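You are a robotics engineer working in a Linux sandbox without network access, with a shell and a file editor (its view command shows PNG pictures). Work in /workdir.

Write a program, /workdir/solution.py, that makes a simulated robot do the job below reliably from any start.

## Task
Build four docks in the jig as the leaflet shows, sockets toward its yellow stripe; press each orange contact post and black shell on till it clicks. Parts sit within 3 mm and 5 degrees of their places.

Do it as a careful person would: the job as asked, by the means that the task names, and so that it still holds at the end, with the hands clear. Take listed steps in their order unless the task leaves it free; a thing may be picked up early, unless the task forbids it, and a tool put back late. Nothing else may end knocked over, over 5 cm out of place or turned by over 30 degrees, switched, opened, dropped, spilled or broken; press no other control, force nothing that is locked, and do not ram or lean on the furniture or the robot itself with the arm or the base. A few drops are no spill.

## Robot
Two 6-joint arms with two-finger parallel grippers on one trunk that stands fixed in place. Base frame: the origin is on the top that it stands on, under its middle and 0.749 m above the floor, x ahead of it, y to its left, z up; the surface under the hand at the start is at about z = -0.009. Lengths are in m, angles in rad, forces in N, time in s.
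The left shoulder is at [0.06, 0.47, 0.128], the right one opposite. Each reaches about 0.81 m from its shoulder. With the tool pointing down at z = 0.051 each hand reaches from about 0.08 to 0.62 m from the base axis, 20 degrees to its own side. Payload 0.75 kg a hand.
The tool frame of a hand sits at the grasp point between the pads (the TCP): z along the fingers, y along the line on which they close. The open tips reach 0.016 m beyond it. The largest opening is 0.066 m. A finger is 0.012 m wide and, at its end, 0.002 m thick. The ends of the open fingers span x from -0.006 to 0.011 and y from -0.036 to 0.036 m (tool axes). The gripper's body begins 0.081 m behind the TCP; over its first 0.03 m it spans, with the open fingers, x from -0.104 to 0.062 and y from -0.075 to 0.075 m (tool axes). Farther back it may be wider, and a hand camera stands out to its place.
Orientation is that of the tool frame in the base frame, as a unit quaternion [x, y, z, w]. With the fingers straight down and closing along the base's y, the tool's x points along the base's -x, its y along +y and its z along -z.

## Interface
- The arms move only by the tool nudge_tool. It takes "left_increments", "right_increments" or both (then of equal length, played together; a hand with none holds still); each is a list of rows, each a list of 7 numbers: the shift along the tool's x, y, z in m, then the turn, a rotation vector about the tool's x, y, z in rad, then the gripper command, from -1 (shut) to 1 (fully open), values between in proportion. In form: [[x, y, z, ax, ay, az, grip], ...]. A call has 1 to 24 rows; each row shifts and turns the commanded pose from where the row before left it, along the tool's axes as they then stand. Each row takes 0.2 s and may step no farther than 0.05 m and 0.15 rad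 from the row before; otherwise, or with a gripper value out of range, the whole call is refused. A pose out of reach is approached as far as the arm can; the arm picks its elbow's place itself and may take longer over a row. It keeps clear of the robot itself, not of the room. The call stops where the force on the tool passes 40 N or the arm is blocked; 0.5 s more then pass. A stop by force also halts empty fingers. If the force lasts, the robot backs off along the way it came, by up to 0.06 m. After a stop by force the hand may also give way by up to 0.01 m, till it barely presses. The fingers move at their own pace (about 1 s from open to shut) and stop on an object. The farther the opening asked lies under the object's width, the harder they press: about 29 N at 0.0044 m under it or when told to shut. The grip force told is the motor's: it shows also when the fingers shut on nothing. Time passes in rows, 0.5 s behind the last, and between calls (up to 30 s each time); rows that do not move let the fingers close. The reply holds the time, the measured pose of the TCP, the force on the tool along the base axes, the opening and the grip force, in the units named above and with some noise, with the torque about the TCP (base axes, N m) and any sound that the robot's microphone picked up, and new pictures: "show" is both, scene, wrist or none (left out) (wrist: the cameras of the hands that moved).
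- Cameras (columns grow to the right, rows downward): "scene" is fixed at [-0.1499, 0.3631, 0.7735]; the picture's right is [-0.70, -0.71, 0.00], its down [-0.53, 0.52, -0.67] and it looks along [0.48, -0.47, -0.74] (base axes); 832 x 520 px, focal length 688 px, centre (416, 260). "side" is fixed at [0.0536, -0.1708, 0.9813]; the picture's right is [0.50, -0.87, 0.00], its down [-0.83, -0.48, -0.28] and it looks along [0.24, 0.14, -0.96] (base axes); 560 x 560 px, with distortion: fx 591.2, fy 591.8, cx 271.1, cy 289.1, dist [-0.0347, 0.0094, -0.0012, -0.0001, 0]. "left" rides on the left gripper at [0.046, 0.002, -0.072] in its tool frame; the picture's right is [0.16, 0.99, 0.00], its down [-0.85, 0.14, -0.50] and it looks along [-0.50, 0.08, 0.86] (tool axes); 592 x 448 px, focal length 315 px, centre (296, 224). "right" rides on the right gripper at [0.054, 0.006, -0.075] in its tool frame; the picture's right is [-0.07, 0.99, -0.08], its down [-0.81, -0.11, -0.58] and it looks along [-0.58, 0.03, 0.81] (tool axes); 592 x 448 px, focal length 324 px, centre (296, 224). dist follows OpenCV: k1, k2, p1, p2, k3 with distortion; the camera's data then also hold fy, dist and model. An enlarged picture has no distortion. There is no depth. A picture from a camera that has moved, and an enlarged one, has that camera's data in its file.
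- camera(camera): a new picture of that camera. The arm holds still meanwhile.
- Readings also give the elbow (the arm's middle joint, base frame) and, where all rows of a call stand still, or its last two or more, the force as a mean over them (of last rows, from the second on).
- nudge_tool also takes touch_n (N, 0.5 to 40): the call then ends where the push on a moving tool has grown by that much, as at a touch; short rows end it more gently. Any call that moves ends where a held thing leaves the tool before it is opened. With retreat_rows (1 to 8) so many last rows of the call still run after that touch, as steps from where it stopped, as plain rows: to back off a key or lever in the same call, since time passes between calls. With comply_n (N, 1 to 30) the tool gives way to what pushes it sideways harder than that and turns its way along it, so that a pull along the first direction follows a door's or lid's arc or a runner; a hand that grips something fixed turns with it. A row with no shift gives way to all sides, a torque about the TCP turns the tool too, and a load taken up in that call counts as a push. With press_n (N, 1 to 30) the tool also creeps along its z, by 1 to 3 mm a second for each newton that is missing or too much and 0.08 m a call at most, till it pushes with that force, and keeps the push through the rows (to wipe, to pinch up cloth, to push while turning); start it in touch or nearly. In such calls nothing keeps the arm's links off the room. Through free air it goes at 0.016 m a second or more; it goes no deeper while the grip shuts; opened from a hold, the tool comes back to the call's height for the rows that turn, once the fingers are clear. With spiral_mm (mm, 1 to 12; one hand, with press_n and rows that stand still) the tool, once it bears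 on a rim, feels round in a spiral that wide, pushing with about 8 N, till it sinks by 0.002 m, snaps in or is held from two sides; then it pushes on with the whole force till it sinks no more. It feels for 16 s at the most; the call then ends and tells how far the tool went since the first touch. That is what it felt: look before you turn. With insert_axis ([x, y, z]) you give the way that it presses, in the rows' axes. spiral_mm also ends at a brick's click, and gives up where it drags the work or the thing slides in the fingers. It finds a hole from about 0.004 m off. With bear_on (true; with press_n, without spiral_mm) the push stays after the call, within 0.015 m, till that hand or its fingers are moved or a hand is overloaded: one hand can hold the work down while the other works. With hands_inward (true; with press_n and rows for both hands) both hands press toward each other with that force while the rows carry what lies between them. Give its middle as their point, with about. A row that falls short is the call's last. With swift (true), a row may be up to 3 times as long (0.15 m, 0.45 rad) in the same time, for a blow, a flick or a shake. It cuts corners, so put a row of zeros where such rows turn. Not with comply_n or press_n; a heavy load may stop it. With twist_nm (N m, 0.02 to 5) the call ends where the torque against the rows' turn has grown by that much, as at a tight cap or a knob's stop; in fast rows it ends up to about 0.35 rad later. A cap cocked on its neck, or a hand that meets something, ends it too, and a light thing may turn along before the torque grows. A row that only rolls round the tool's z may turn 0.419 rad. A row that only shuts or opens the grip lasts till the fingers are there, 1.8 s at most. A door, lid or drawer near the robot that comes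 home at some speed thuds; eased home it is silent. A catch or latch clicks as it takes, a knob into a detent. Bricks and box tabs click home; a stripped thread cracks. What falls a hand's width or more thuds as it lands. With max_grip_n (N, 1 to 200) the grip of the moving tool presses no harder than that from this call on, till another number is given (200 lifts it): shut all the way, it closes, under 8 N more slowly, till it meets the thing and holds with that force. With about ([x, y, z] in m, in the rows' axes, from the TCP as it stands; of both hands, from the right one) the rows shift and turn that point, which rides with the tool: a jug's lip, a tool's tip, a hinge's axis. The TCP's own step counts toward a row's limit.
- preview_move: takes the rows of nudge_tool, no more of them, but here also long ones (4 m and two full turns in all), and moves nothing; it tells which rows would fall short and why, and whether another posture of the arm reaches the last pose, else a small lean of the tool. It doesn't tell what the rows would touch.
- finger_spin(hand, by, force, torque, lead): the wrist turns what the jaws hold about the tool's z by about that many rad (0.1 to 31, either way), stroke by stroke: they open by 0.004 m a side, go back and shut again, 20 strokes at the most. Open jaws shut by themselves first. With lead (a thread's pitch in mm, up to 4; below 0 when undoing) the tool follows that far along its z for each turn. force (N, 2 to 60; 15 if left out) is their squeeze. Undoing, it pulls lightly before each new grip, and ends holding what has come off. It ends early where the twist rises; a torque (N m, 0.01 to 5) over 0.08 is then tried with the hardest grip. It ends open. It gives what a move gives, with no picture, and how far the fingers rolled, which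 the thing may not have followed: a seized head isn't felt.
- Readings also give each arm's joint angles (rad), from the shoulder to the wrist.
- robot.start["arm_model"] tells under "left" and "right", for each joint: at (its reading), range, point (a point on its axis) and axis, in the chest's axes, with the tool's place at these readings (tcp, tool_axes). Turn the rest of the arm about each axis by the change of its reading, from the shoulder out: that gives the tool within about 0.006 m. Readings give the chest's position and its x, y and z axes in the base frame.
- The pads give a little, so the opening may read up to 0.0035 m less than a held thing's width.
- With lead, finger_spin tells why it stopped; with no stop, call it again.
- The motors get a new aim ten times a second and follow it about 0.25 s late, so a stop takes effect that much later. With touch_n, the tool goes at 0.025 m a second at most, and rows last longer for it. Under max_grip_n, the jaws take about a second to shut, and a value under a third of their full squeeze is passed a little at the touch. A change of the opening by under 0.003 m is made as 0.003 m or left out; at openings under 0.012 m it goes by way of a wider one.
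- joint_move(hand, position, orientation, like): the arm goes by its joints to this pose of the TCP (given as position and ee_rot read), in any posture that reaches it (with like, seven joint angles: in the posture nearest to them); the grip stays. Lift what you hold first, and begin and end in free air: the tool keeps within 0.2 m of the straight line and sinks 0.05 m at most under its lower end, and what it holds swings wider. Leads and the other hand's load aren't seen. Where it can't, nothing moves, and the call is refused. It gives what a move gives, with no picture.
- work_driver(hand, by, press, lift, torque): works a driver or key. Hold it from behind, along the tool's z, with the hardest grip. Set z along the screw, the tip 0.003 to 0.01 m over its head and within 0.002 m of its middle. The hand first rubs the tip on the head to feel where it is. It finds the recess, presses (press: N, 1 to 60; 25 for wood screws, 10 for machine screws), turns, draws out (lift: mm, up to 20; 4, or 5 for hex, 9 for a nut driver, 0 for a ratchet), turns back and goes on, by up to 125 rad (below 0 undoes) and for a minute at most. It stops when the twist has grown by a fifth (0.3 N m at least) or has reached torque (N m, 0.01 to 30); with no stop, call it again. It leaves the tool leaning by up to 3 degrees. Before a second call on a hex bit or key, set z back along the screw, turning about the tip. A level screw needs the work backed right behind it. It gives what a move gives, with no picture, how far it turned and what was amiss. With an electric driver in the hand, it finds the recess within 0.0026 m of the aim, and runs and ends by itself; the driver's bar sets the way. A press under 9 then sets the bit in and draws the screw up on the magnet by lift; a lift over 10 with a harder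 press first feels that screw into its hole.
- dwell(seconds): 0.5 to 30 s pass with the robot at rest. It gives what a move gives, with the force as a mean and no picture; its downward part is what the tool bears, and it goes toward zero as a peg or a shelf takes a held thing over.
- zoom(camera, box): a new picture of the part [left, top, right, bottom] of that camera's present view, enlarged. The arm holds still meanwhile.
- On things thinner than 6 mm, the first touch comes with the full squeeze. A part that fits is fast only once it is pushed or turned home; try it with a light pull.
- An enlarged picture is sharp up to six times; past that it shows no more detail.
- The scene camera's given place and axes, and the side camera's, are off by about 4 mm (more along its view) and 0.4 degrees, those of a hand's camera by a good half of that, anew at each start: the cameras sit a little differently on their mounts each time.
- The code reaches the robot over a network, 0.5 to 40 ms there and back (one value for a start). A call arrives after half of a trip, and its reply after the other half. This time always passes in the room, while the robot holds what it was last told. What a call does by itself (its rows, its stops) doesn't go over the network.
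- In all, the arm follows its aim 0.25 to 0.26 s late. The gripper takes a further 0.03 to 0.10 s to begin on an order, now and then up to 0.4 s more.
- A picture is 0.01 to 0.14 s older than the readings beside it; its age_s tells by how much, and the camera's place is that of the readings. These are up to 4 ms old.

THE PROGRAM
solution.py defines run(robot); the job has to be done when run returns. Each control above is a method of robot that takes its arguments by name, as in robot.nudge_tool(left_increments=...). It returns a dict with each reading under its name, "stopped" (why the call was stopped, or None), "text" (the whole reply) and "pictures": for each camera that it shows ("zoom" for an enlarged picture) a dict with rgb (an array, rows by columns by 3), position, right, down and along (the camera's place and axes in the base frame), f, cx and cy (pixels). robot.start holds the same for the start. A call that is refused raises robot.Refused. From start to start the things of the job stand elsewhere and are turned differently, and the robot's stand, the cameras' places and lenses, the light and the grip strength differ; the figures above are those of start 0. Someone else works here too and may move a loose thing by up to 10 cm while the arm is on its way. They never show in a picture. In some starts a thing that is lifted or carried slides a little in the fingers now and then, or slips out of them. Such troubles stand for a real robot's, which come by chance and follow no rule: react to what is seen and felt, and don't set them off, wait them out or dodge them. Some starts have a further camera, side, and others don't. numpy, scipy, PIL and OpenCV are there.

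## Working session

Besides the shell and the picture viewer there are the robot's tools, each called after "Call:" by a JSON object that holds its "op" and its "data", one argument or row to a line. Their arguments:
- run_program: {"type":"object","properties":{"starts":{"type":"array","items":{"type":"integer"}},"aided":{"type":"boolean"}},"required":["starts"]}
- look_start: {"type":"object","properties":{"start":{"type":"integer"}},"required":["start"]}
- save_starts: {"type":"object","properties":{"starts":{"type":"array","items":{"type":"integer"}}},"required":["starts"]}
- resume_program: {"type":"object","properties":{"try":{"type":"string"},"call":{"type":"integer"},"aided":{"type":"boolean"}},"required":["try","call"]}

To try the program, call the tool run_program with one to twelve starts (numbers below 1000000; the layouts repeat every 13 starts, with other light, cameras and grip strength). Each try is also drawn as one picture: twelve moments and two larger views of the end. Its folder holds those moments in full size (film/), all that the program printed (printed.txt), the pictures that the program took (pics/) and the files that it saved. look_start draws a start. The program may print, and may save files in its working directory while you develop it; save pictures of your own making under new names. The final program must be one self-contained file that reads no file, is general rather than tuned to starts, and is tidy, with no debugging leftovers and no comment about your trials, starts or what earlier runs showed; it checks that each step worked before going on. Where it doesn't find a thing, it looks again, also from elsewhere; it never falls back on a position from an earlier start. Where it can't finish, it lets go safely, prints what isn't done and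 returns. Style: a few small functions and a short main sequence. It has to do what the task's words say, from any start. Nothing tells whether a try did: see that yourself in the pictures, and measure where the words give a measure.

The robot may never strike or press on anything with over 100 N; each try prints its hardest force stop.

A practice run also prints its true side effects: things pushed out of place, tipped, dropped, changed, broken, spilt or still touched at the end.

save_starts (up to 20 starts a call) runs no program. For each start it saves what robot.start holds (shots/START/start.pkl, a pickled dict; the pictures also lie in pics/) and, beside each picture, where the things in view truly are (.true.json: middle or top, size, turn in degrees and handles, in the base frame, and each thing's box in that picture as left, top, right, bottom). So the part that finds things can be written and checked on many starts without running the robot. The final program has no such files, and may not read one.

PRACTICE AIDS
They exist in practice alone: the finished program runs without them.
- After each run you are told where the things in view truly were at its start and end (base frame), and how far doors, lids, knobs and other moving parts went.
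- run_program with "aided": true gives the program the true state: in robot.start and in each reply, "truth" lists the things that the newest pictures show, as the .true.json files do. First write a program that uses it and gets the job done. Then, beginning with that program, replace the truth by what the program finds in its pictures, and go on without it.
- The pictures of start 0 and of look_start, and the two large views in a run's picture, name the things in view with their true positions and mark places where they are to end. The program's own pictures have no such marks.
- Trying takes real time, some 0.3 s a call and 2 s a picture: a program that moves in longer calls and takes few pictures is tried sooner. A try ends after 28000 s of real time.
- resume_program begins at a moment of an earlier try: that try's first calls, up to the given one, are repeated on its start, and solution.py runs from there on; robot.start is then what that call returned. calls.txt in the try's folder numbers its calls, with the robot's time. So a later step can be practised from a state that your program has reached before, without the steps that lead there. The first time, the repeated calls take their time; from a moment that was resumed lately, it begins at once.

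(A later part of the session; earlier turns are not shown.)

Call:
{"op": "run_program", "data": {
  "starts": [0,5,3]
}}

```text
start 0: the program ran to its end; ended at 958 s after 490 calls; force stops 0; side effects: new shell is still touched; picture: runs/016_start0/film.png
truly, at the start (base frame, m): base plate middle [0.25, 0.165, 0.006], turned -108.0 degrees; circuit board middle [0.41, 0.063, 0.008], turned -83.0 degrees; ring weight middle [0.33, 0.122, 0.0], turned -154.0 degrees; base plate middle [0.276, 0.243, 0.006], turned -29.0 degrees; circuit board middle [0.418, -0.005, 0.008], turned -83.0 degrees; ring weight middle [0.342, 0.061, 0.004], turned -83.0 degrees; base plate middle [0.354, 0.167, 0.006], turned -109.0 degrees; circuit board middle [0.426, -0.073, 0.008], turned -83.0 degrees; ring weight middle [0.333, 0.029, 0.0], turned -47.0 degrees; base plate middle [0.369, 0.239, 0.006], turned -66.0 degrees; circuit board middle [0.435, -0.141, 0.008], turned -83.0 degrees; ring weight middle [0.355, -0.009, 0.0], turned -35.0 degrees; contact post middle [0.354, -0.09, 0.013], turned 96.0 degrees; dock shell middle [0.315, -0.267, 0.017], turned -49.0 degrees; contact post middle [0.38, -0.126, 0.001], turned 176.0 degrees; dock shell middle [0.302, -0.343, 0.017], turned 90.0 degrees
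truly, at the end (base frame, m): base plate middle [0.256, 0.046, 0.019], turned -84.0 degrees; circuit board middle [0.41, 0.063, 0.008], turned -83.0 degrees; ring weight middle [0.267, 0.047, 0.02], turned -121.0 degrees; base plate middle [0.276, 0.243, 0.006], turned -29.0 degrees; circuit board middle [0.418, -0.005, 0.008], turned -83.0 degrees; ring weight middle [0.342, 0.06, 0.004], turned -83.0 degrees; base plate middle [0.354, 0.167, 0.006], turned -109.0 degrees; circuit board middle [0.426, -0.073, 0.008], turned -83.0 degrees; ring weight middle [0.333, 0.029, 0.0], turned -47.0 degrees; base plate middle [0.369, 0.238, 0.006], turned -66.0 degrees; circuit board middle [0.257, 0.046, 0.02], turned -84.0 degrees; ring weight middle [0.354, -0.01, 0.0], turned -35.0 degrees; contact post middle [0.248, 0.045, 0.034], turned 96.0 degrees; dock shell middle [0.315, -0.267, 0.017], turned -49.0 degrees; contact post middle [0.38, -0.126, 0.001], turned 177.0 degrees; dock shell middle [0.302, -0.343, 0.017], turned 90.0 degrees
Nest 1: a shell is not in its seat; trying again.
Nest 1: a pose is out of the right arm's reach; trying again.
 File "solution.py", line 1258, in run
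    try: (globals().get('main') or _main)(REC)
         ~~~~~~~~~~~~~~~~~~~~~~~~~~~~~~~~^^^^^
  File "solution.py", line 1216, in run
    work(bench)
    ~~~~^^^^^^^
  File "solution.py", line 1222, in work
    build_dock(bench, nest)
    ~~~~~~~~~~^^^^^^^^^^^^^
  File "solution.py", line 1210, in build_dock
    add_part(bench, bench.kinds[len(dock)], nest)
    ~~~~~~~~^^^^^^^^^^^^^^^^^^^^^^^^^^^^^^^^^^^^^
  File "solution.py", line 1339, in add_part
    return _add_part(bench, kind, nest)
  File "solution.py", line 1203, in add_part
    recover(bench, hold)
    ~~~~~~~^^^^^^^^^^^^^
  File "solution.py", line 1177, in recover
    hold.set_down()
    ~~~~~~~~~~~~~^^
  File "solution.py", line 1080, in set_down
    self.carry(12)
    ~~~~~~~~~~^^^^
  File "solution.py", line 1067, in carry
    self.bench.travel(self.arm, self.over(height), hanging)
    ~~~~~~~~~~~~~~~~~^^^^^^^^^^^^^^^^^^^^^^^^^^^^^^^^^^^^^^
  File "solution.py", line 784, in travel
    arm.go(*(shift(z=level - end[2, 3]) @ end for end in ends if end[2, 3] < level - 3), goal, pace=20)
    ~~~~~~^^^^^^^^^^^^^^^^^^^^^^^^^^^^^^^^^^^^^^^^^^^^^^^^^^^^^^^^^^^^^^^^^^^^^^^^^^^^^^^^^^^^^^^^^^^^^
  File "solution.py", line 527, in go
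    path += self.line(path[-1], goal, pace)
            ~~~~~~~~~^^^^^^^^^^^^^^^^^^^^^^
  File "solution.py", line 515, in line
    raise Trouble(f"a pose is out of the {self.name} arm's reach")
<run_path>.Trouble: a pose is out of the right arm's reach

calls 490 real 974 in robot 916 cpu 60 MB [224, 224]

start 5: the program ran to its end; ended at 2151 s after 1106 calls; force stops 12, the hardest at 46 N; side effects: new board is still touched; new post is still touched; picture: runs/016_start5/film.png
truly, at the start (base frame, m): base plate middle [0.269, 0.197, 0.012], turned -88.0 degrees; circuit board middle [0.416, 0.105, 0.015], turned -83.0 degrees; ring weight middle [0.355, 0.141, 0.006], turned 121.0 degrees; base plate middle [0.253, 0.277, 0.012], turned -112.0 degrees; circuit board middle [0.426, 0.034, 0.015], turned -83.0 degrees; ring weight middle [0.332, 0.12, 0.006], turned 108.0 degrees; base plate middle [0.38, 0.203, 0.012], turned -134.0 degrees; circuit board middle [0.435, -0.037, 0.015], turned -83.0 degrees; ring weight middle [0.352, 0.057, 0.01], turned -83.0 degrees; base plate middle [0.331, 0.3, 0.012], turned -57.0 degrees; circuit board middle [0.444, -0.108, 0.015], turned -83.0 degrees; ring weight middle [0.357, 0.011, 0.01], turned -83.0 degrees; contact post middle [0.383, -0.021, 0.007], turned 8.0 degrees; dock shell middle [0.304, -0.254, 0.024], turned 85.0 degrees; contact post middle [0.405, -0.155, 0.007], turned -154.0 degrees; dock shell middle [0.37, -0.319, 0.024], turned -119.0 degrees
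truly, at the end (base frame, m): base plate middle [0.257, 0.087, 0.026], turned -82.0 degrees; circuit board middle [0.281, -0.134, 0.031], turned -84.0 degrees; ring weight middle [0.355, 0.14, 0.006], turned 121.0 degrees; base plate middle [0.25, 0.143, 0.021], turned -83.0 degrees; circuit board middle [0.426, 0.033, 0.015], turned -83.0 degrees; ring weight middle [0.333, 0.12, 0.006], turned 108.0 degrees; base plate middle [0.279, 0.048, 0.029], turned -80.0 degrees; circuit board middle [0.436, -0.038, 0.015], turned -83.0 degrees; ring weight middle [0.307, -0.131, 0.031], turned -7.0 degrees; base plate middle [0.332, 0.3, 0.012], turned -57.0 degrees; circuit board middle [0.279, 0.048, 0.03], turned -80.0 degrees; ring weight middle [0.3, -0.13, 0.02], turned 17.0 degrees; contact post middle [0.383, -0.021, 0.007], turned 8.0 degrees; dock shell middle [0.305, -0.255, 0.024], turned 85.0 degrees; contact post middle [0.405, -0.156, 0.007], turned -154.0 degrees; dock shell middle [0.37, -0.319, 0.024], turned -119.0 degrees
; trying again.
Nest 1: the left arm stopped: stopped in row 3 (left hand): the force on the tool passed its limit at 43 N (the readings are from after the stop); the commanded pose is now the measured one; trying again.
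Nest 1: the left arm stopped: stopped in row 3 (left hand): the force on the tool passed its limit at 42 N (the readings are from after the stop); the commanded pose is now the measured one; trying again.
Nest 4: the left arm stopped: stopped in row 18 (left hand): the held thing left the tool; the commanded pose is now the measured one; trying again.
Nest 4: the jig is not where it was; trying again.
Nest 4: the fingers did not get round a ring; trying again.
Nest 4: a ring is not in its seat; trying again.
Nest 4: the right arm stopped: stopped in row 3 (right hand): the force on the tool passed its limit at 44 N (the readings are from after the stop); the commanded pose is now the measured one; trying again.
 File "solution.py", line 1258, in run
    try: (globals().get('main') or _main)(REC)
         ~~~~~~~~~~~~~~~~~~~~~~~~~~~~~~~~^^^^^
  File "solution.py", line 1216, in run
    work(bench)
    ~~~~^^^^^^^
  File "solution.py", line 1222, in work
    build_dock(bench, nest)
    ~~~~~~~~~~^^^^^^^^^^^^^
  File "solution.py", line 1210, in build_dock
    add_part(bench, bench.kinds[len(dock)], nest)
    ~~~~~~~~^^^^^^^^^^^^^^^^^^^^^^^^^^^^^^^^^^^^^
  File "solution.py", line 1339, in add_part
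    return _add_part(bench, kind, nest)
  File "solution.py", line 1203, in add_part
    recover(bench, hold)
    ~~~~~~~^^^^^^^^^^^^^
  File "solution.py", line 1177, in recover
    hold.set_down()
    ~~~~~~~~~~~~~^^
  File "solution.py", line 1080, in set_down
    self.carry(12)
    ~~~~~~~~~~^^^^
  File "solution.py", line 1067, in carry
    self.bench.travel(self.arm, self.over(height), hanging)
    ~~~~~~~~~~~~~~~~~^^^^^^^^^^^^^^^^^^^^^^^^^^^^^^^^^^^^^^
  File "solution.py", line 784, in travel
    arm.go(*(shift(z=level - end[2, 3]) @ end for end in ends if end[2, 3] < level - 3), goal, pace=20)
    ~~~~~~^^^^^^^^^^^^^^^^^^^^^^^^^^^^^^^^^^^^^^^^^^^^^^^^^^^^^^^^^^^^^^^^^^^^^^^^^^^^^^^^^^^^^^^^^^^^^
  File "solution.py", line 527, in go
    path += self.line(path[-1], goal, pace)
            ~~~~~~~~~^^^^^^^^^^^^^^^^^^^^^^
  File "solution.py", line 515, in line
    raise Trouble(f"a pose is out of the {self.name} arm's reach")
<run_path>.Trouble: a pose is out of the right arm's reach

calls 1106 real 2388 in robot 2245 cpu 147 MB [293, 293]

start 3: the program ran to its end; ended at 926 s after 513 calls; force stops 1, the hardest at 41 N; side effects: new post is still touched; picture: runs/016_start3/film.png
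truly, at the start (base frame, m): base plate middle [0.3, 0.172, 0.009], turned -120.0 degrees; circuit board middle [0.414, 0.047, 0.012], turned -101.0 degrees; ring weight middle [0.342, 0.102, 0.004], turned -10.0 degrees; base plate middle [0.349, 0.355, 0.004], turned 6.0 degrees; circuit board middle [0.401, -0.021, 0.012], turned -101.0 degrees; ring weight middle [0.348, 0.065, 0.008], turned -101.0 degrees; base plate middle [0.38, 0.178, 0.009], turned -137.0 degrees; circuit board middle [0.389, -0.089, 0.012], turned -101.0 degrees; ring weight middle [0.34, 0.021, 0.008], turned -101.0 degrees; base plate middle [0.443, 0.231, 0.009], turned 75.0 degrees; circuit board middle [0.376, -0.157, 0.012], turned -101.0 degrees; ring weight middle [0.347, -0.008, 0.004], turned 37.0 degrees; contact post middle [0.307, -0.057, 0.016], turned -113.0 degrees; dock shell middle [0.218, -0.231, 0.021], turned 3.0 degrees; contact post middle [0.325, -0.17, 0.004], turned -128.0 degrees; dock shell middle [0.197, -0.32, 0.021], turned -61.0 degrees
truly, at the end (base frame, m): base plate middle [0.311, 0.013, 0.02], turned -144.0 degrees; circuit board middle [0.312, 0.012, 0.021], turned -144.0 degrees; ring weight middle [0.318, 0.004, 0.018], turned -24.0 degrees; base plate middle [0.349, 0.355, 0.004], turned 6.0 degrees; circuit board middle [0.401, -0.026, 0.012], turned -100.0 degrees; ring weight middle [0.272, 0.075, 0.017], turned -100.0 degrees; base plate middle [0.38, 0.178, 0.009], turned -137.0 degrees; circuit board middle [0.388, -0.089, 0.012], turned -101.0 degrees; ring weight middle [0.342, 0.025, 0.008], turned -102.0 degrees; base plate middle [0.443, 0.231, 0.009], turned 75.0 degrees; circuit board middle [0.376, -0.157, 0.012], turned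 -101.0 degrees; ring weight middle [0.273, 0.075, 0.025], turned -40.0 degrees; contact post middle [0.307, -0.06, 0.047], turned -110.0 degrees; dock shell middle [0.218, -0.231, 0.021], turned 3.0 degrees; contact post middle [0.325, -0.17, 0.004], turned -128.0 degrees; dock shell middle [0.197, -0.32, 0.021], turned -61.0 degrees
Nest 1: a board was not gripped; trying again.
Nest 1: the jig is not where it was; trying again.
Nest 1: a ring is not in its seat; trying again.
Nest 1: a ring is not in its seat; trying again.
Nest 1: the left arm stopped: stopped in row 4 (left hand): the force on the tool passed its limit at 41 N (the readings are from after the stop); the commanded pose is now the measured one; trying again.
n.py", line 555, in push
    self.play([*np.linspace(self.aim, aim, 4)[1:], aim])
    ~~~~~~~~~^^^^^^^^^^^^^^^^^^^^^^^^^^^^^^^^^^^^^^^^^^^
  File "solution.py", line 486, in play
    raise Trouble(f"the {self.name} arm stopped: {self.reply['stopped'] or 'out of reach'}")
<run_path>.Trouble: the left arm stopped: stopped in row 4 (left hand): the force on the tool passed its limit at 41 N (the readings are from after the stop); the commanded pose is now the measured one

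During handling of the above exception, another exception occurred:

Traceback (most recent call last):
  File "solution.py", line 1258, in run
    try: (globals().get('main') or _main)(REC)
         ~~~~~~~~~~~~~~~~~~~~~~~~~~~~~~~~^^^^^
  File "solution.py", line 1216, in run
    work(bench)
    ~~~~^^^^^^^
  File "solution.py", line 1222, in work
    build_dock(bench, nest)
    ~~~~~~~~~~^^^^^^^^^^^^^
  File "solution.py", line 1210, in build_dock
    add_part(bench, bench.kinds[len(dock)], nest)
    ~~~~~~~~^^^^^^^^^^^^^^^^^^^^^^^^^^^^^^^^^^^^^
  File "solution.py", line 1339, in add_part
    return _add_part(bench, kind, nest)
  File "solution.py", line 1203, in add_part
    recover(bench, hold)
    ~~~~~~~^^^^^^^^^^^^^
  File "solution.py", line 1177, in recover
    hold.set_down()
    ~~~~~~~~~~~~~^^
  File "solution.py", line 1081, in set_down
    self.see()
    ~~~~~~~~^^
  File "solution.py", line 1057, in see
    raise Trouble(f"a {part.kind.name} has slipped")
<run_path>.Trouble: a post has slipped

calls 513 real 958 in robot 850 cpu 110 MB [258, 258]
```

```bash
cd /workdir; ls; ls src dev; wc -l src/*.py; cat dev/build.sh; cat src/a_geom.py src/b_shapes.py
```

```text
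dev
pics
runs
shots
solution.py
src
start0
dev:
build.sh
ed.py
g10.py
g2.py
g3.py
g4.py
g5.py
g6.py
g7.py
g8.py
g9.py
g_plate.py
j1.py
j2.py
j3.py
j4.py
j5.py
j6.py
j7.py
j8.py
j9.py
k1.py
k2.py
k3.py
k4.py
k5.py
kin.py
kindata.pkl
lg.py
m1.py
m2.py
m3.py
m4.py
m5.py
m6.py
mont.py
mr.py
o1.py
o2.py
off.py
plot.py
probe_head.py
rec.py
resume.txt
s1.py
s2.py
s3.py
s4.py
s5.py
s6.py
see.py
t1.py
t2.py
t3.py
vis0.py

src:
a_geom.py
b_shapes.py
c_view.py
d_arm.py
e_calib.py
f_bench.py
g_plan.py
h_hand.py
   68 src/a_geom.py
  148 src/b_shapes.py
  139 src/c_view.py
  229 src/d_arm.py
   90 src/e_calib.py
  175 src/f_bench.py
  142 src/g_plan.py
  232 src/h_hand.py
 1223 total
#!/bin/bash
# usage: build.sh [dev files...]
cd /workdir; cat src/*.py > solution.py
for f in "$@"; do cat dev/$f.py >> solution.py; done
python -c "import ast;ast.parse(open('/workdir/solution.py').read())"; wc -l solution.py
"""Builds four docks in the jig: plate, board, ring, post and shell, as on the leaflet.

Wire models of the parts are fitted to the edges in the hand cameras' pictures, and the
hands are steered by what they see. Lengths are in mm and angles in rad.
"""
import functools
import itertools
from dataclasses import dataclass

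import cv2
import numpy as np
from scipy.optimize import least_squares
from scipy.spatial import ConvexHull
from scipy.spatial.transform import Rotation

DEG = np.pi / 180
inv, norm = np.linalg.inv, np.linalg.norm

NESTS = (-105, -35, 35, 105)   # along the jig, from its middle
TRAY, TABLE = -13.7, -19.7     # heights from the jig's top


# ---------------------------------------------------------------- poses

def pose(rot, place=(0, 0, 0)):
    out = np.eye(4)
    out[:3, :3], out[:3, 3] = rot, place
    return out


def shift(x=0.0, y=0.0, z=0.0):
    return pose(np.eye(3), (x, y, z))


def turn(x=0.0, y=0.0, z=0.0):
    return pose(cv2.Rodrigues(np.array([x, y, z], float))[0])


def moved(frame, step):
    """The frame after a shift and a turn about its own origin, both in the outer axes."""
    return pose(turn(*step[3:])[:3, :3] @ frame[:3, :3], frame[:3, 3] + step[:3])


def between(start, end):
    """The step that moved() needs to get from one frame to another."""
    spin = Rotation.from_matrix(end[:3, :3] @ start[:3, :3].T).as_rotvec()
    return np.r_[end[:3, 3] - start[:3, 3], spin]


def apply(frame, points):
    return np.asarray(points) @ frame[:3, :3].T + frame[:3, 3]


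def unit(vectors):
    return vectors / (norm(vectors, axis=-1, keepdims=True) + 1e-12)


def yaw_of(frame):
    return np.arctan2(frame[1, 0], frame[0, 0])


def tilt_of(frame):
    return np.arccos(np.clip(frame[2, 2], -1, 1))


def frame_from(axes, place):
    """A pose from the robot's figures: three axes, and a place in m."""
    return pose(Rotation.from_matrix(np.transpose(axes)).as_matrix(), np.array(place) * 1e3)


# ---------------------------------------------------------------- wire models

def outline(half_x, half_y, z, radius=0.0, x=0.0, y=0.0, slope=0.0):
    """The corners of a rectangle with rounded corners, anticlockwise."""
    arc = np.linspace(0, np.pi / 2, 4 if radius else 1)
    signs = [(1, 1), (-1, 1), (-1, -1), (1, -1)]
    points = np.concatenate([np.c_[x + sx * (half_x - radius) + radius * np.cos(arc + k * np.pi / 2),
                                   y + sy * (half_y - radius) + radius * np.sin(arc + k * np.pi / 2)]
                             for k, (sx, sy) in enumerate(signs)])
    return np.c_[points, z + slope * points[:, 1]]


def circle(radius, z, x=0.0, y=0.0):
    arc = np.linspace(0, 2 * np.pi, 24 if radius > 5 else 16, endpoint=False)
    return np.c_[x + radius * np.cos(arc), y + radius * np.sin(arc), np.full_like(arc, z)]


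def box(half_x, half_y, low, high, radius=0.0, x=0.0, y=0.0):
    return [outline(half_x, half_y, z, radius, x, y) for z in (low, high)]


def edges_of(loops):
    """Each edge of a stack of loops: its two ends and the normals of the faces beside it."""
    caps = [unit(np.cross(loop, np.roll(loop, -1, 0)).sum(0)) * np.ones_like(loop) for loop in loops[[0, -1]]]
    onward = np.roll(loops, -1, 1)
    if len(loops) == 1:
        return np.stack([loops[0], onward[0], *caps], 1)
    sides = unit(np.cross(onward[1:] - loops[:-1], loops[1:] - onward[:-1]))
    faces = np.concatenate([[-caps[0]], sides, [caps[1]]])
    level = np.stack([loops, onward, faces[:-1], faces[1:]], 2)
    upright = np.stack([loops[:-1], loops[1:], np.roll(sides, 1, 1), sides], 2)
    return np.concatenate([level, upright]).reshape(-1, 4, 3)


class Shape:
    """Convex solids (stacks of loops) and marks (single loops), sampled along their edges."""

    def __init__(self, pieces, scale=1.0, step=1.0, creases=True):
        self.pieces = pieces = [np.array(piece) * scale for piece in pieces]
        self.corners = np.concatenate([piece.reshape(-1, 3) for piece in pieces])
        self.middle = (self.corners.min(0) + self.corners.max(0)) / 2
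        self.radius = norm(self.corners - self.middle, axis=1).max()
        self.solids = [np.unique(ConvexHull(piece.reshape(-1, 3)).equations.round(5), axis=0)
                       for piece in pieces if len(piece) > 1]
        edges = np.concatenate([edges_of(piece) for piece in pieces])
        length = norm(edges[:, 1] - edges[:, 0], axis=1) / step / scale
        counts = np.maximum(1, length.round().astype(int))
        along = np.concatenate([(np.arange(count) + 0.5) / count for count in counts])[:, None]
        first, second, *self.faces = np.repeat(edges, counts, 0).transpose(1, 0, 2)
        self.points, self.ways = first + along * (second - first), unit(second - first)
        self.weights = np.repeat(length / counts, counts)
        bend = (self.faces[0] * self.faces[1]).sum(1)
        self.sharp = ((bend < 0.6) & creases) | (self.faces[0] == self.faces[1]).all(1)

    def hides(self, eye, points, margin):
        """Which of the points the shape, grown by the margin, hides from the eye."""
        hidden = np.zeros(len(points), bool)
        for planes in self.solids:
            near, far = (place @ planes[:, :3].T + planes[:, 3] - margin for place in (eye, points))
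            share = near / (near - far + 1e-12)
            enters = np.where(near > 0, np.where(far >= 0, 2, share), 0).max(1)
            hidden |= enters < np.where((near <= 0) & (far > 0), share, 1).min(1)
        return hidden

    def showing(self, eye):
        """The samples that show as edges from the eye."""
        one, other = ((unit(eye - self.points) * face).sum(1) for face in self.faces)
        chosen = np.flatnonzero(((one > 0) != (other > 0)) | (self.sharp & (np.minimum(one, other) > 0.15)))
        return chosen[~self.hides(eye, self.points[chosen], -0.03)]

    def distance(self, points):
        """About how far each of the points lies outside the shape."""
        return np.min([(points @ planes[:, :3].T + planes[:, 3]).max(-1) for planes in self.solids], 0)


def finger_shape(width):
    """The fingers in the hand's frame: origin between their tips, z toward the wrist, y across."""
    return Shape([[outline(4.98, 0.84, 0, 0, 0, side * (width / 2 + 0.77)),
                   outline(15.8, 7.63, 39.24, 0, 3.02, side * (width / 2 + 11.33))] for side in (1, -1)], creases=False)


def body_shape(width):
    """The rest of the hand, with its camera, in the same frame."""
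    roots = [[outline(half, 9, z, 0, 2, side * (width / 2 + out)) for half, z, out in ((16, 39, 11), (29, 65, 15), (24, 95, 13))]
             for side in (1, -1)]
    return Shape([*roots, box(21, 76, 95, 120), box(38, 38, 120, 240), box(12, 14, 86, 130, 0, -49), box(50, 30, 117, 175, 0, 67)], step=5)


def jig_shape(scale):
    lugs = [box(2.59, 5.01, 0, 2.23, 0, nest + x, y) for nest in NESTS for x in (-23.83, 23.83) for y in (-20.38, 20.38)]
    lugs += [box(11.17, 2.61, 0, 2.23, 0, nest, y) for nest in NESTS for y in (-34.33, 34.33)]
    return Shape([box(145.6, 48.37, -11.6, 0, 0, 0, 1.57), [outline(141.6, 5.22, 0.05, 0, 0, 44.68)], *lugs], scale, 2.0)


def tray_shape(scale):
    """What stands out from the tray: its rim and the stands on which the parts come."""
    rim = [piece for side in (1, -1) for piece in (box(341, 1.7, TRAY, TRAY + 3.5, 0, 0, 71.4 + side * 126),
                                                   box(1.7, 126, TRAY, TRAY + 3.5, 0, side * 339, 71.4))]
    stands = [piece for k in range(4) for piece in ([circle(6.55, z, 44.3 * k - 151.2, 87) for z in (TRAY, TRAY + 4)],
                                                    box(7.5, 5.6, TRAY, TRAY + 4.7, 0, 42.6 * k + 24.2, 87),
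                                                    box(13, 20, TRAY, TRAY + 6, 0, 68.4 * k - 101.4, 153))]
    return Shape(rim + stands, scale, 2.0)


def leaflet_shape(scale):
    """The room behind the tray in which the leaflet leans."""
    return Shape([[outline(300, 100, TABLE, 0, 0, 305), outline(300, 25, 310, 0, 0, 380)]], scale, 30)


def robot_shape(arms):
    """The pole and the arms' feet, in the base frame."""
    pole = [[circle(radius, z) for z in (-20, top)] for radius, top in ((58, 45), (38, 110), (22, 600))]
    feet = [piece for x, y, _ in (arm.chain.points[1] for arm in arms)
            for piece in (box(104, 104, -20, 15, 0, x, y), [circle(88, z, x, y) for z in (0, 90)])]
    return Shape(pole + feet, step=10)


def plate_shape(scale):
    pegs = [[circle(2.08, 2.5, 0, 10.55), circle(2.08, 16.5, 0, 10.55), circle(0.94, 18.8, 0, 10.55)],
            [circle(1.73, 2.5, 8.6, -22.38), circle(1.73, 9.15, 8.6, -22.38), circle(0.94, 12.05, 8.6, -22.38)]]
    pairs = [piece for side in (1, -1) for piece in (box(0.95, 18.8, 2.5, 8.2, 0, side * 16.96),
                                                     box(11.27, 1.77, 2.5, 4.63, 0, 0, side * 20.05),
                                                     box(2.8, 0.37, 2.5, 6.6, 0, -9.5, side * 28.25))]
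    return Shape([box(20.5, 31, 0, 2.5, 4.6), [outline(9.47, 2.57, 2.55, 0, 2.86, 25.68)], *pegs, *pairs], scale)


def board_shape(scale):
    marks = [outline(5.0, 3.08, 9.8, 0, 0, -8.41), circle(2.78, 1.45, 0, 10.52), circle(2.47, 1.45, 8.61, -22.32)]
    marks += [circle(0.97, 1.45, x, y) for x, y in ((11.94, 23.26), (-11.94, 23.26), (-11.94, -23.26), (11.94, -16.03))]
    return Shape([box(14.11, 26, 0, 1.4), box(7.53, 5.64, 1.4, 9.77, 0, 0, -8.41), box(3.61, 2.84, 1.4, 4.08, 0, 0, 24.86),
                  box(2.83, 2.38, 1.4, 2.36, 0, -2.88, -20.31), *[[mark] for mark in marks]], scale, 0.8)


def ring_shape(scale):
    return Shape([[circle(9.05, 0), circle(9.05, 7.6)], [circle(2.64, 7.65)], [circle(2.64, -0.05)[::-1]]], scale, 0.6)


def post_shape(scale):
    pins = [[circle(0.5, z, x) for z in (25.9, 32)] for x in (-3.07, 3.07)]
    return Shape([box(6.55, 4.15, 7.2, 25.9), box(4.62, 2.7, 0, 7.2), *pins], scale, 0.5)


def shell_shape(scale):
    walls = [outline(20.75, 31.25, 0, 3.5), outline(20.8, 31.3, 3, 3.5), outline(15.37, 28.6, 35.6, 3.45, 0.5, 0, 0.16),
             outline(14.56, 27.78, 37.6, 3.15, 0.5, 0, 0.16)]
    return Shape([walls, [outline(4.9, 1.93, 37.7, 0, 0.9, -8.23, 0.16)], [outline(7.5, 9.66, 37.7, 1.5, 2.95, 12.6, 0.16)]], scale)
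```

```bash
cd /workdir; cat src/c_view.py src/d_arm.py
```

```text
# ---------------------------------------------------------------- pictures

class View:
    """A picture, the pose of the camera that took it, and the things known to be in its way."""

    def __init__(self, picture, camera, cover):
        self.rgb, self.camera, self.cover = picture["rgb"], camera, cover
        self.focal, self.centre = picture["f"], np.array([picture["cx"], picture["cy"]]) - 0.5
        self.size = np.array(self.rgb.shape[1::-1])
        self.tones = cv2.GaussianBlur(np.float32(255 * (self.rgb / 255) ** 0.7), (0, 0), 0.7)
        self.grain = max(1.0, 2.5 * np.median(norm(np.diff(self.tones[::4], axis=1), axis=2)) / 1.73)

    def pixels(self, points):
        local = apply(inv(self.camera), points)
        return local[..., :2] / np.maximum(local[..., 2:], 1) * self.focal + self.centre

    def on_level(self, pixel, height):
        ray = self.camera[:3, :3] @ np.r_[pixel - self.centre, self.focal]
        return self.camera[:3, 3] + ray * (height - self.camera[2, 3]) / ray[2]

    def per_mm(self, point):
        return self.focal / max(apply(inv(self.camera), point)[2], 30)

    def edges(self, shape, frame, cover):
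        """The shape's edge samples that are in sight: places, pixels, normals and weights."""
        eye = self.camera[:3, 3]
        chosen = shape.showing(apply(inv(frame), eye))
        points = apply(frame, shape.points[chosen])
        pixels = self.pixels(points)
        seen = ((pixels > 3) & (pixels < self.size - 4)).all(1)
        for other, place in [*self.cover, *cover]:
            seen &= ~other.hides(apply(inv(place), eye), apply(inv(place), points), 0.4)
        along = unit(self.pixels(points + 0.1 * shape.ways[chosen] @ frame[:3, :3].T) - pixels)
        return points[seen], pixels[seen], along[seen, ::-1] * (1, -1), shape.weights[chosen][seen]

    def steps(self, pixels, normals, reach):
        """The strongest steps in tone along each normal: their offsets and how much each counts."""
        offsets = np.arange(-reach - 1.5, reach + 1.6, 0.5)
        lines = np.float32(pixels[:, None] + offsets[:, None] * normals[:, None])
        aside = np.float32(normals[:, None, ::-1] * (1, -1))
        tones = sum(cv2.remap(self.tones, lines + by * aside, None, cv2.INTER_CUBIC, borderMode=cv2.BORDER_REPLICATE)
                    for by in (-1.5, 0, 1.5)) / 3
        slope = norm(tones[:, 2:] - tones[:, :-2], axis=2) / 1.73
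        before, here, after = slope[:, :-2], slope[:, 1:-1], slope[:, 2:]
        strength = np.where((here > before) & (here >= after), here, 0)
        offsets = offsets[2:-2] + np.clip((before - after) / np.minimum(before - 2 * here + after, -1e-6), -1, 1) / 4
        best = np.argsort(-strength, 1)[:, :4]
        offsets, strength = (np.take_along_axis(values, best, 1) for values in (offsets, strength))
        clear = strength ** 3 / (strength ** 3 + self.grain ** 3)
        return offsets, clear * np.sqrt(strength / (strength[:, :1] + 1e-6))

    def fit(self, shape, guess, reach, doubt, cover=()):
        """The pose near the guess at which the shape's edges lie on the picture's, and the share that do.

        Edges are sought within reach (mm); doubt says how far off each of the guess's six values may be.
        """
        frame, prior = guess, np.diag(np.asarray(doubt, float) ** -2)
        per_mm = self.per_mm(apply(guess, shape.middle))
        finest = max(3.0, 0.4 * per_mm)
        for radius in np.geomspace(max(reach * per_mm, finest), finest, 4):
            points, pixels, normals, weights = self.edges(shape, frame, cover)
            if len(points) < 15:
                return guess, 0.0
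            offsets, counts = self.steps(pixels, normals, radius)
            local = apply(inv(self.camera), points)
            pull = np.c_[normals, -(normals * local[:, :2]).sum(1) / local[:, 2]] * self.focal / local[:, 2:]
            pull = pull @ self.camera[:3, :3].T
            rates, step, back = np.c_[pull, np.cross(points - frame[:3, 3], pull)], np.zeros(6), between(frame, guess)
            for spread in np.geomspace(radius / 2, radius / 5, 6):
                likely = counts * np.exp(-0.5 * ((offsets - (rates @ step)[:, None]) / spread) ** 2)
                weighted = rates.T * weights / (likely.sum(1) + 0.25) / (2 * spread) ** 2
                step = np.linalg.solve((weighted * likely.sum(1)) @ rates + prior,
                                       weighted @ (likely * offsets).sum(1) + prior @ back)
            frame = moved(frame, step)
        near = counts * (abs(offsets - (rates @ step)[:, None]) < 0.5 * finest)
        return frame, np.average(np.minimum(1, 1.5 * near.max(1)), weights=weights)

    def search(self, shape, guesses, reach, cover=()):
        """The guesses, each slid level by up to reach (mm) to where it matches best, the best first."""
        per_mm = self.per_mm(apply(guesses[0], shape.middle))
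        cell = max(1.0, per_mm * min(0.6, shape.radius / 35))
        small = cv2.resize(self.tones, None, fx=1 / cell, fy=1 / cell, interpolation=cv2.INTER_AREA)
        slope = (cv2.Sobel(small, -1, 1, 0) + 1j * cv2.Sobel(small, -1, 0, 1)) / 8
        field = (slope ** 2).mean(2) / ((abs(slope) ** 2).mean(2) + (1.5 * self.grain) ** 2)
        span = int(reach * per_mm / cell) + 1
        field = np.pad(cv2.GaussianBlur(np.dstack([field.real, field.imag]), (0, 0), 0.8), ((span,) * 2, (span,) * 2, (0, 0)))
        windows = np.lib.stride_tricks.sliding_window_view(field, (2 * span + 1,) * 2, (0, 1))
        found = []
        for guess in guesses:
            _, pixels, normals, weights = (values[::2] for values in self.edges(shape, guess, cover))
            columns, rows = np.minimum((pixels + 0.5) / cell, np.array(small.shape[1::-1]) - 1).astype(int).T
            wanted = np.c_[normals[:, 0] ** 2 - normals[:, 1] ** 2, 2 * normals.prod(1)] * weights[:, None]
            match = np.tensordot(np.float32(wanted), windows[rows, columns], 2) / (weights.sum() + 10)
            best = np.array(np.unravel_index(match.argmax(), match.shape))[::-1]
            middle = apply(guess, shape.middle)
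            slide = self.on_level(self.pixels(middle) + (best - span) * cell, middle[2]) - middle
            found.append((-match.max(), len(found), shift(*slide) @ guess))
        return [frame for _, _, frame in sorted(found)]

    def find(self, shape, guesses, reach, doubt, cover=(), tries=3):
        """The best fit that starts from any of the guesses."""
        starts = self.search(shape, guesses, reach, cover)[:tries]
        return max((self.fit(shape, start, 1.5, doubt, cover) for start in starts), key=lambda fitted: fitted[1])

    def shows(self, places):
        """Whether each of the places is in the picture's upper part and clear of the fingers."""
        clear = np.zeros(self.size[::-1], np.uint8)
        clear[1:self.size[1] * 5 // 9, 1:-1] = 1
        fingers, hand = self.cover[0]
        for finger in fingers.pieces:
            blot(clear, self.pixels(apply(hand, finger.reshape(-1, 3))), 10)
        columns, rows = np.moveaxis(np.clip(self.pixels(places), 0, self.size - 1).astype(int), -1, 0)
        return clear[rows, columns] > 0

    def colours(self, places):
        return np.float32(cv2.remap(self.rgb, np.float32(self.pixels(places)), None, cv2.INTER_LINEAR))


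def blot(mask, corners, margin):
    """Clears a mask within these corners and a margin around them."""
    hull = cv2.convexHull(np.int32(corners + 0.5))
    cv2.polylines(cv2.fillConvexPoly(mask, hull, 0), [hull], True, 0, 2 * margin)


def coloured(rgb, colour):
    """Where a picture has this colour; its values are shares of the tray's grey."""
    red, green, blue = np.moveaxis(rgb, -1, 0)
    return {"yellow": (np.minimum(red, green) > 1.35 * blue) & (green > 0.68 * red) & (red > 0.85 * green) & (red > 0.7),
            "green": (green > 1.3 * red) & (green > 1.2 * blue) & (green > 0.4),
            "orange": (red > 1.55 * green) & (red > 1.55 * blue) & (red > 0.6),
            "black": rgb.max(-1) < 0.55}[colour]


def level_grid(low, high, height):
    """Places on a level, a millimetre apart, as rows along x."""
    x, y = np.meshgrid(np.arange(low[0], high[0]), np.arange(low[1], high[1]))
    return np.dstack([x, y, np.full(x.shape, float(height))])


# ---------------------------------------------------------------- arms

TIPS = pose(np.diag([-1, 1, -1]), (4.48, 0, 15.24))   # the hand's frame in the robot's tool frame
JOINTS = [0, 1, 3, 4, 5, 6]                           # the readings that are real joints
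STIFFNESS = np.array([43, 265, 200, 10, 37, 10])      # of each joint, in N m per rad
JOINT_SETS = sorted((np.flatnonzero(used) for used in itertools.product((0, 1), repeat=6) if any(used)),
                    key=lambda used: np.array([5, 4, 5, 1, 1, 1])[used].sum())   # the finest movers first


class Trouble(Exception):
    """A step did not go as planned."""


def angle_about(axis, start, end):
    return np.arctan2(np.linalg.det([axis, start, end]), start @ end - (start @ axis) * (end @ axis))


class Chain:
    """The links and joints of an arm as the robot describes them, in the base frame."""

    def __init__(self, model, chest):
        self.at, self.limits, points, axes = (np.array(model[key])[JOINTS] for key in ("at", "range", "point", "axis"))
        self.points, self.axes = (points + chest) * 1e3, unit(axes)
        self.home = frame_from(model["tool_axes"], np.add(model["tcp"], chest)) @ TIPS

    def links(self, angles):
        frames = [np.eye(4)]
        for axis, point, change in zip(self.axes, self.points, angles - self.at):
            rot = cv2.Rodrigues(axis * change)[0]
            frames.append(frames[-1] @ pose(rot, point - rot @ point))
        return frames

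    def hand(self, angles):
        return self.links(angles)[-1] @ self.home

    def levers(self, angles):
        """How fast each joint lifts the hand's weight, in m per rad."""
        frames = self.links(angles)
        weight = apply(frames[-1] @ self.home, (20, 0, 135))
        return np.array([np.linalg.det([(frame[:3, :3] @ axis)[:2], (weight - apply(frame, point))[:2]])
                         for frame, axis, point in zip(frames, self.axes, self.points)]) / 1e3

    def angles(self, hand):
        """The elbow-up joint angles for a pose of the hand, or None if it is too far."""
        def spun(joint, change):
            return cv2.Rodrigues(self.axes[joint] * change)[0]
        motion, axes = hand @ inv(self.home), self.axes
        upper, lower = self.points[2] - self.points[1], self.points[4] - self.points[2]
        wrist = apply(motion, self.points[4]) - self.points[1]
        bend = (wrist @ wrist - upper @ upper - lower @ lower) / (2 * norm(upper) * norm(lower))
        if abs(bend) > 1:
            return None
        waist = angle_about(axes[0], upper + lower, wrist)
        elbow = np.arccos(bend) - angle_about(axes[2], upper, lower)
        shoulder = angle_about(axes[1], upper + spun(2, elbow) @ lower, spun(0, -waist) @ wrist)
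        rest = (spun(0, waist) @ spun(1, shoulder) @ spun(2, elbow)).T @ motion[:3, :3]
        pitch = np.arccos(np.clip(axes[3] @ rest @ axes[5], -1, 1)) - self.at[4]
        roll = angle_about(axes[3], spun(4, pitch) @ axes[5], rest @ axes[5])
        twist = angle_about(axes[5], axes[4], (spun(3, roll) @ spun(4, pitch)).T @ rest @ axes[4])
        return (self.at + (waist, shoulder, elbow, roll, pitch, twist) + np.pi) % (2 * np.pi) - np.pi


class Arm:
    """An arm with its camera. Once it is calibrated, its poses are in the jig's frame."""

    def __init__(self, robot, name):
        self.robot, self.name, self.side = robot, name, 1 if name == "left" else -1
        self.chain = Chain(robot.start["arm_model"][name], (0, 0, robot.start["chest position"][2]))
        self.lens = robot.start["pictures"][name]
        self.mount = inv(self.chain.home) @ frame_from([self.lens[key] for key in ("right", "down", "along")],
                                                       self.lens["position"])
        self.base, self.offsets, self.sag = np.eye(4), np.zeros(6), np.zeros(6)
        self.trim = np.eye(4)                                      # a correction that holds near the present pose
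        self.grey = np.full(3, 90.0)                               # the tray's colour in this camera
        self.lag = np.array([0, 28, 0, 0, 0, 0]) / 1e3            # the middle of each joint's dead band
        self.friction = np.array([2.7, 20, 7.5, 3, 4.5, 3]) / 1e3  # and half its width
        self.opening, self.aim, self.clicked = 66.0, None, False
        self.read(robot.start)

    def read(self, reply):
        """Takes in the readings; the tool's position is read more finely than the joints."""
        self.reply, self.width = reply, reply[self.name + "_width"] * 1e3
        angles = np.array(reply[self.name + "_joint angles"])[JOINTS]
        place, *nudged = ((self.chain.hand(angles + step) @ inv(TIPS))[:3, 3] for step in np.eye(7, 6, -1) / 1e3)
        rates, miss = nudged - place, np.array(reply[self.name + "_position"]) * 1e3 - place
        self.angles = angles + rates @ np.linalg.solve(rates.T @ rates + 0.02 * np.eye(3), miss) / 1e3
        self.clicked |= any(sound in str(reply.get("heard")) for sound in ("snap", "click"))

    @property
    def hand(self):
        return self.hand_at(self.angles)

    def bend(self, angles):
        return self.offsets + self.sag * self.chain.levers(angles)

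    def hand_at(self, angles):
        return self.trim @ self.base @ self.chain.hand(angles + self.bend(angles))

    def angles_for(self, hand, margin=0.0):
        """The joint readings at which the hand truly has this pose, or None if it is out of reach."""
        angles = self.chain.angles(inv(self.trim @ self.base) @ hand)
        if angles is None:
            return None
        angles = angles - self.bend(angles - self.offsets)
        room = np.r_[angles - self.chain.limits[:, 0], self.chain.limits[:, 1] - angles, angles[2] - 0.15, angles[4] - 0.3]
        return angles if room.min() > 0.04 + margin else None

    def reaches(self, *hands):
        return all(self.angles_for(hand, 0.08) is not None for hand in hands)

    def jump(self, hand):
        """Goes through free air to a pose in the base frame, which also makes the motors' aim known."""
        tool, self.aim = hand @ inv(TIPS), self.chain.angles(hand)
        self.read(self.robot.joint_move(hand=self.name, position=(tool[:3, 3] / 1e3).tolist(),
                                        orientation=Rotation.from_matrix(tool[:3, :3]).as_quat().tolist(),
                                        like=np.insert(self.aim, 2, 0).tolist()))

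    def play(self, aims):
        """Gives the motors these aims, in rows that are short enough."""
        aims = [row for last, aim in zip([self.aim, *aims], aims)
                for row in np.linspace(last, aim, 2 + int(abs(aim - last) @ (13, 13, 11, 7, 7, 7)))[1:]]
        tools = [self.chain.hand(aim) @ inv(TIPS) for aim in (self.aim, *aims)]
        steps = [between(np.eye(4), inv(last) @ tool) for last, tool in zip(tools, tools[1:])]
        rows = [np.r_[step[:3] / 1e3, step[3:], self.opening / 33 - 1].tolist() for step in steps]
        for first in range(0, len(rows), 24):
            self.read(self.robot.nudge_tool(**{self.name + "_increments": rows[first:first + 24]}))
            if self.reply["stopped"] or "out of reach" in self.reply["text"]:
                self.aim = self.angles
                raise Trouble(f"the {self.name} arm stopped: {self.reply['stopped'] or 'out of reach'}")
        self.aim = aims[-1]

    def grip(self, opening):
        self.opening = opening
        self.play([self.aim] * 4)

    def aim_for(self, angles, ways):
        """The aim that brings the joints to these angles when they come moving these ways."""
        droop = np.array([0, 0.075, 0, 0, 0, 0]) * self.chain.levers(angles)
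        return angles + self.lag + droop + ways * self.friction

    def follow(self, path, learn=True):
        """Leads the joints along a path against their friction, and learns from where they end."""
        start, steps = self.angles, np.diff([self.angles, *path], axis=0)
        ways = np.clip(steps / 1e-4, -1, 1)
        aims = [self.aim_for(start, 0.7 * ways[0]), *map(self.aim_for, path, ways)]
        self.play([*aims, aims[-1]])
        if learn:
            miss = np.clip(path[-1] - self.angles, -0.008, 0.008) * abs(ways[-1])
            stuck = (abs(self.angles - start) < 7e-4) & (miss * ways[-1] > 0)
            miss += 1e-3 * ways[-1] * stuck
            self.lag += 0.5 * miss
            self.friction += 0.1 * miss * ways[-1]

    def line(self, start, goal, pace):
        """Joint angles along a straight way to the goal, at pace mm a row and slower at both ends."""
        end, here = self.angles_for(goal), self.hand_at(start)[:3, 3]
        if end is None:
            raise Trouble(f"a pose is out of the {self.name} arm's reach")
        rows = max(norm(goal[:3, 3] - here) / pace, abs(end - start).sum() / 0.1)
        path = []
        for share in (1 - np.cos(np.linspace(0, np.pi, int(1.6 * rows) + 3)[1:])) / 2:
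            angles = start + share * (end - start)
            straight = self.angles_for(pose(self.hand_at(angles)[:3, :3], here + share * (goal[:3, 3] - here)), -0.03)
            path.append((angles, straight))
        return [pair[all(straight is not None for _, straight in path)] for pair in path]

    def go(self, *goals, pace=30.0, learn=True):
        path = [self.angles]
        for goal in goals:
            path += self.line(path[-1], goal, pace)
        self.follow(path[1:], learn)

    def rates(self, point):
        """How each joint moves a frame that rides with the hand."""
        return np.transpose([between(self.hand @ point, self.hand_at(self.angles + step) @ point) * 1e3
                             for step in np.eye(6) / 1e3])

    def settle(self, goal, slack, point=np.eye(4)):
        """Nudges as few and as fine joints as will do, till a frame in the hand is within slack of its goal."""
        misses = []
        for _ in range(12):
            miss = between(self.hand @ point, goal @ point) / slack
            misses.append(miss)
            if abs(miss).max() < 1 or (len(misses) > 3 and np.max(misses[-4:], 0)[2] < -1):
                break
            rates, step = self.rates(point) / np.array(slack)[:, None], np.zeros(6)
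            for joints in JOINT_SETS:
                change = np.linalg.lstsq(rates[:, joints], miss)[0]
                if abs(rates[:, joints] @ change - miss).max() < 0.8:
                    break
            step[joints] = change
            self.follow([self.angles + step * min(1, 0.04 / abs(step).max())])

    def push(self, force):
        """Bears straight down with about so many N from where the hand is; 0 lets the arm go slack."""
        levers = -self.rates(np.eye(4))[2] / 1e3
        aim = self.aim_for(self.angles, np.clip(force * levers, -1, 1)) + force * levers / STIFFNESS
        self.play([*np.linspace(self.aim, aim, 4)[1:], aim])

    def view_of(self, picture):
        return View(picture, self.hand @ self.mount, [(finger_shape(self.width), self.hand)])

    def look(self, points=None, margin=0.0):
        """A new picture, enlarged on these points and so many mm around them."""
        if points is None:
            return self.view_of(self.robot.camera(camera=self.name)["pictures"][self.name])
        whole = self.view_of(self.lens)
        pixels, rim = whole.pixels(points), margin * whole.per_mm(np.mean(points, 0))
        low, high = np.clip([pixels.min(0) - rim, pixels.max(0) + rim], 0, whole.size)
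        half = whole.size * max(1 / 6, *((high - low) / whole.size)) / 2
        middle = np.clip((low + high) / 2, half, whole.size - half)
        frame = np.r_[middle - half, middle + half].round().astype(int).tolist()
        return self.view_of(self.robot.zoom(camera=self.name, box=frame)["pictures"]["zoom"])

    def facing(self, target, distance, yaw=0.0, tilt=(0.0, 0.0)):
        """The pose that has a place in the clear part of the picture, leaning as far as the arm's reach needs."""
        sight = apply(self.mount, distance * np.array([0, -np.sin(23 * DEG), np.cos(23 * DEG)]))
        across = unit(np.cross(target - apply(self.base, self.chain.points[1]), (0, 0, 1)))
        for lean in np.array(sorted(range(-20, 60, 5), key=abs)) * DEG:
            hand = shift(*target) @ turn(*across * lean) @ turn(*tilt) @ turn(z=np.pi / 2 + yaw) @ shift(*-sight)
            if self.reaches(hand):
                return hand
        raise Trouble(f"the {self.name} camera cannot get a view")

    def rest(self):
        """The pose, in the base frame, in which the hand is out of the way."""
        return shift(260, self.side * 430, 190)
```

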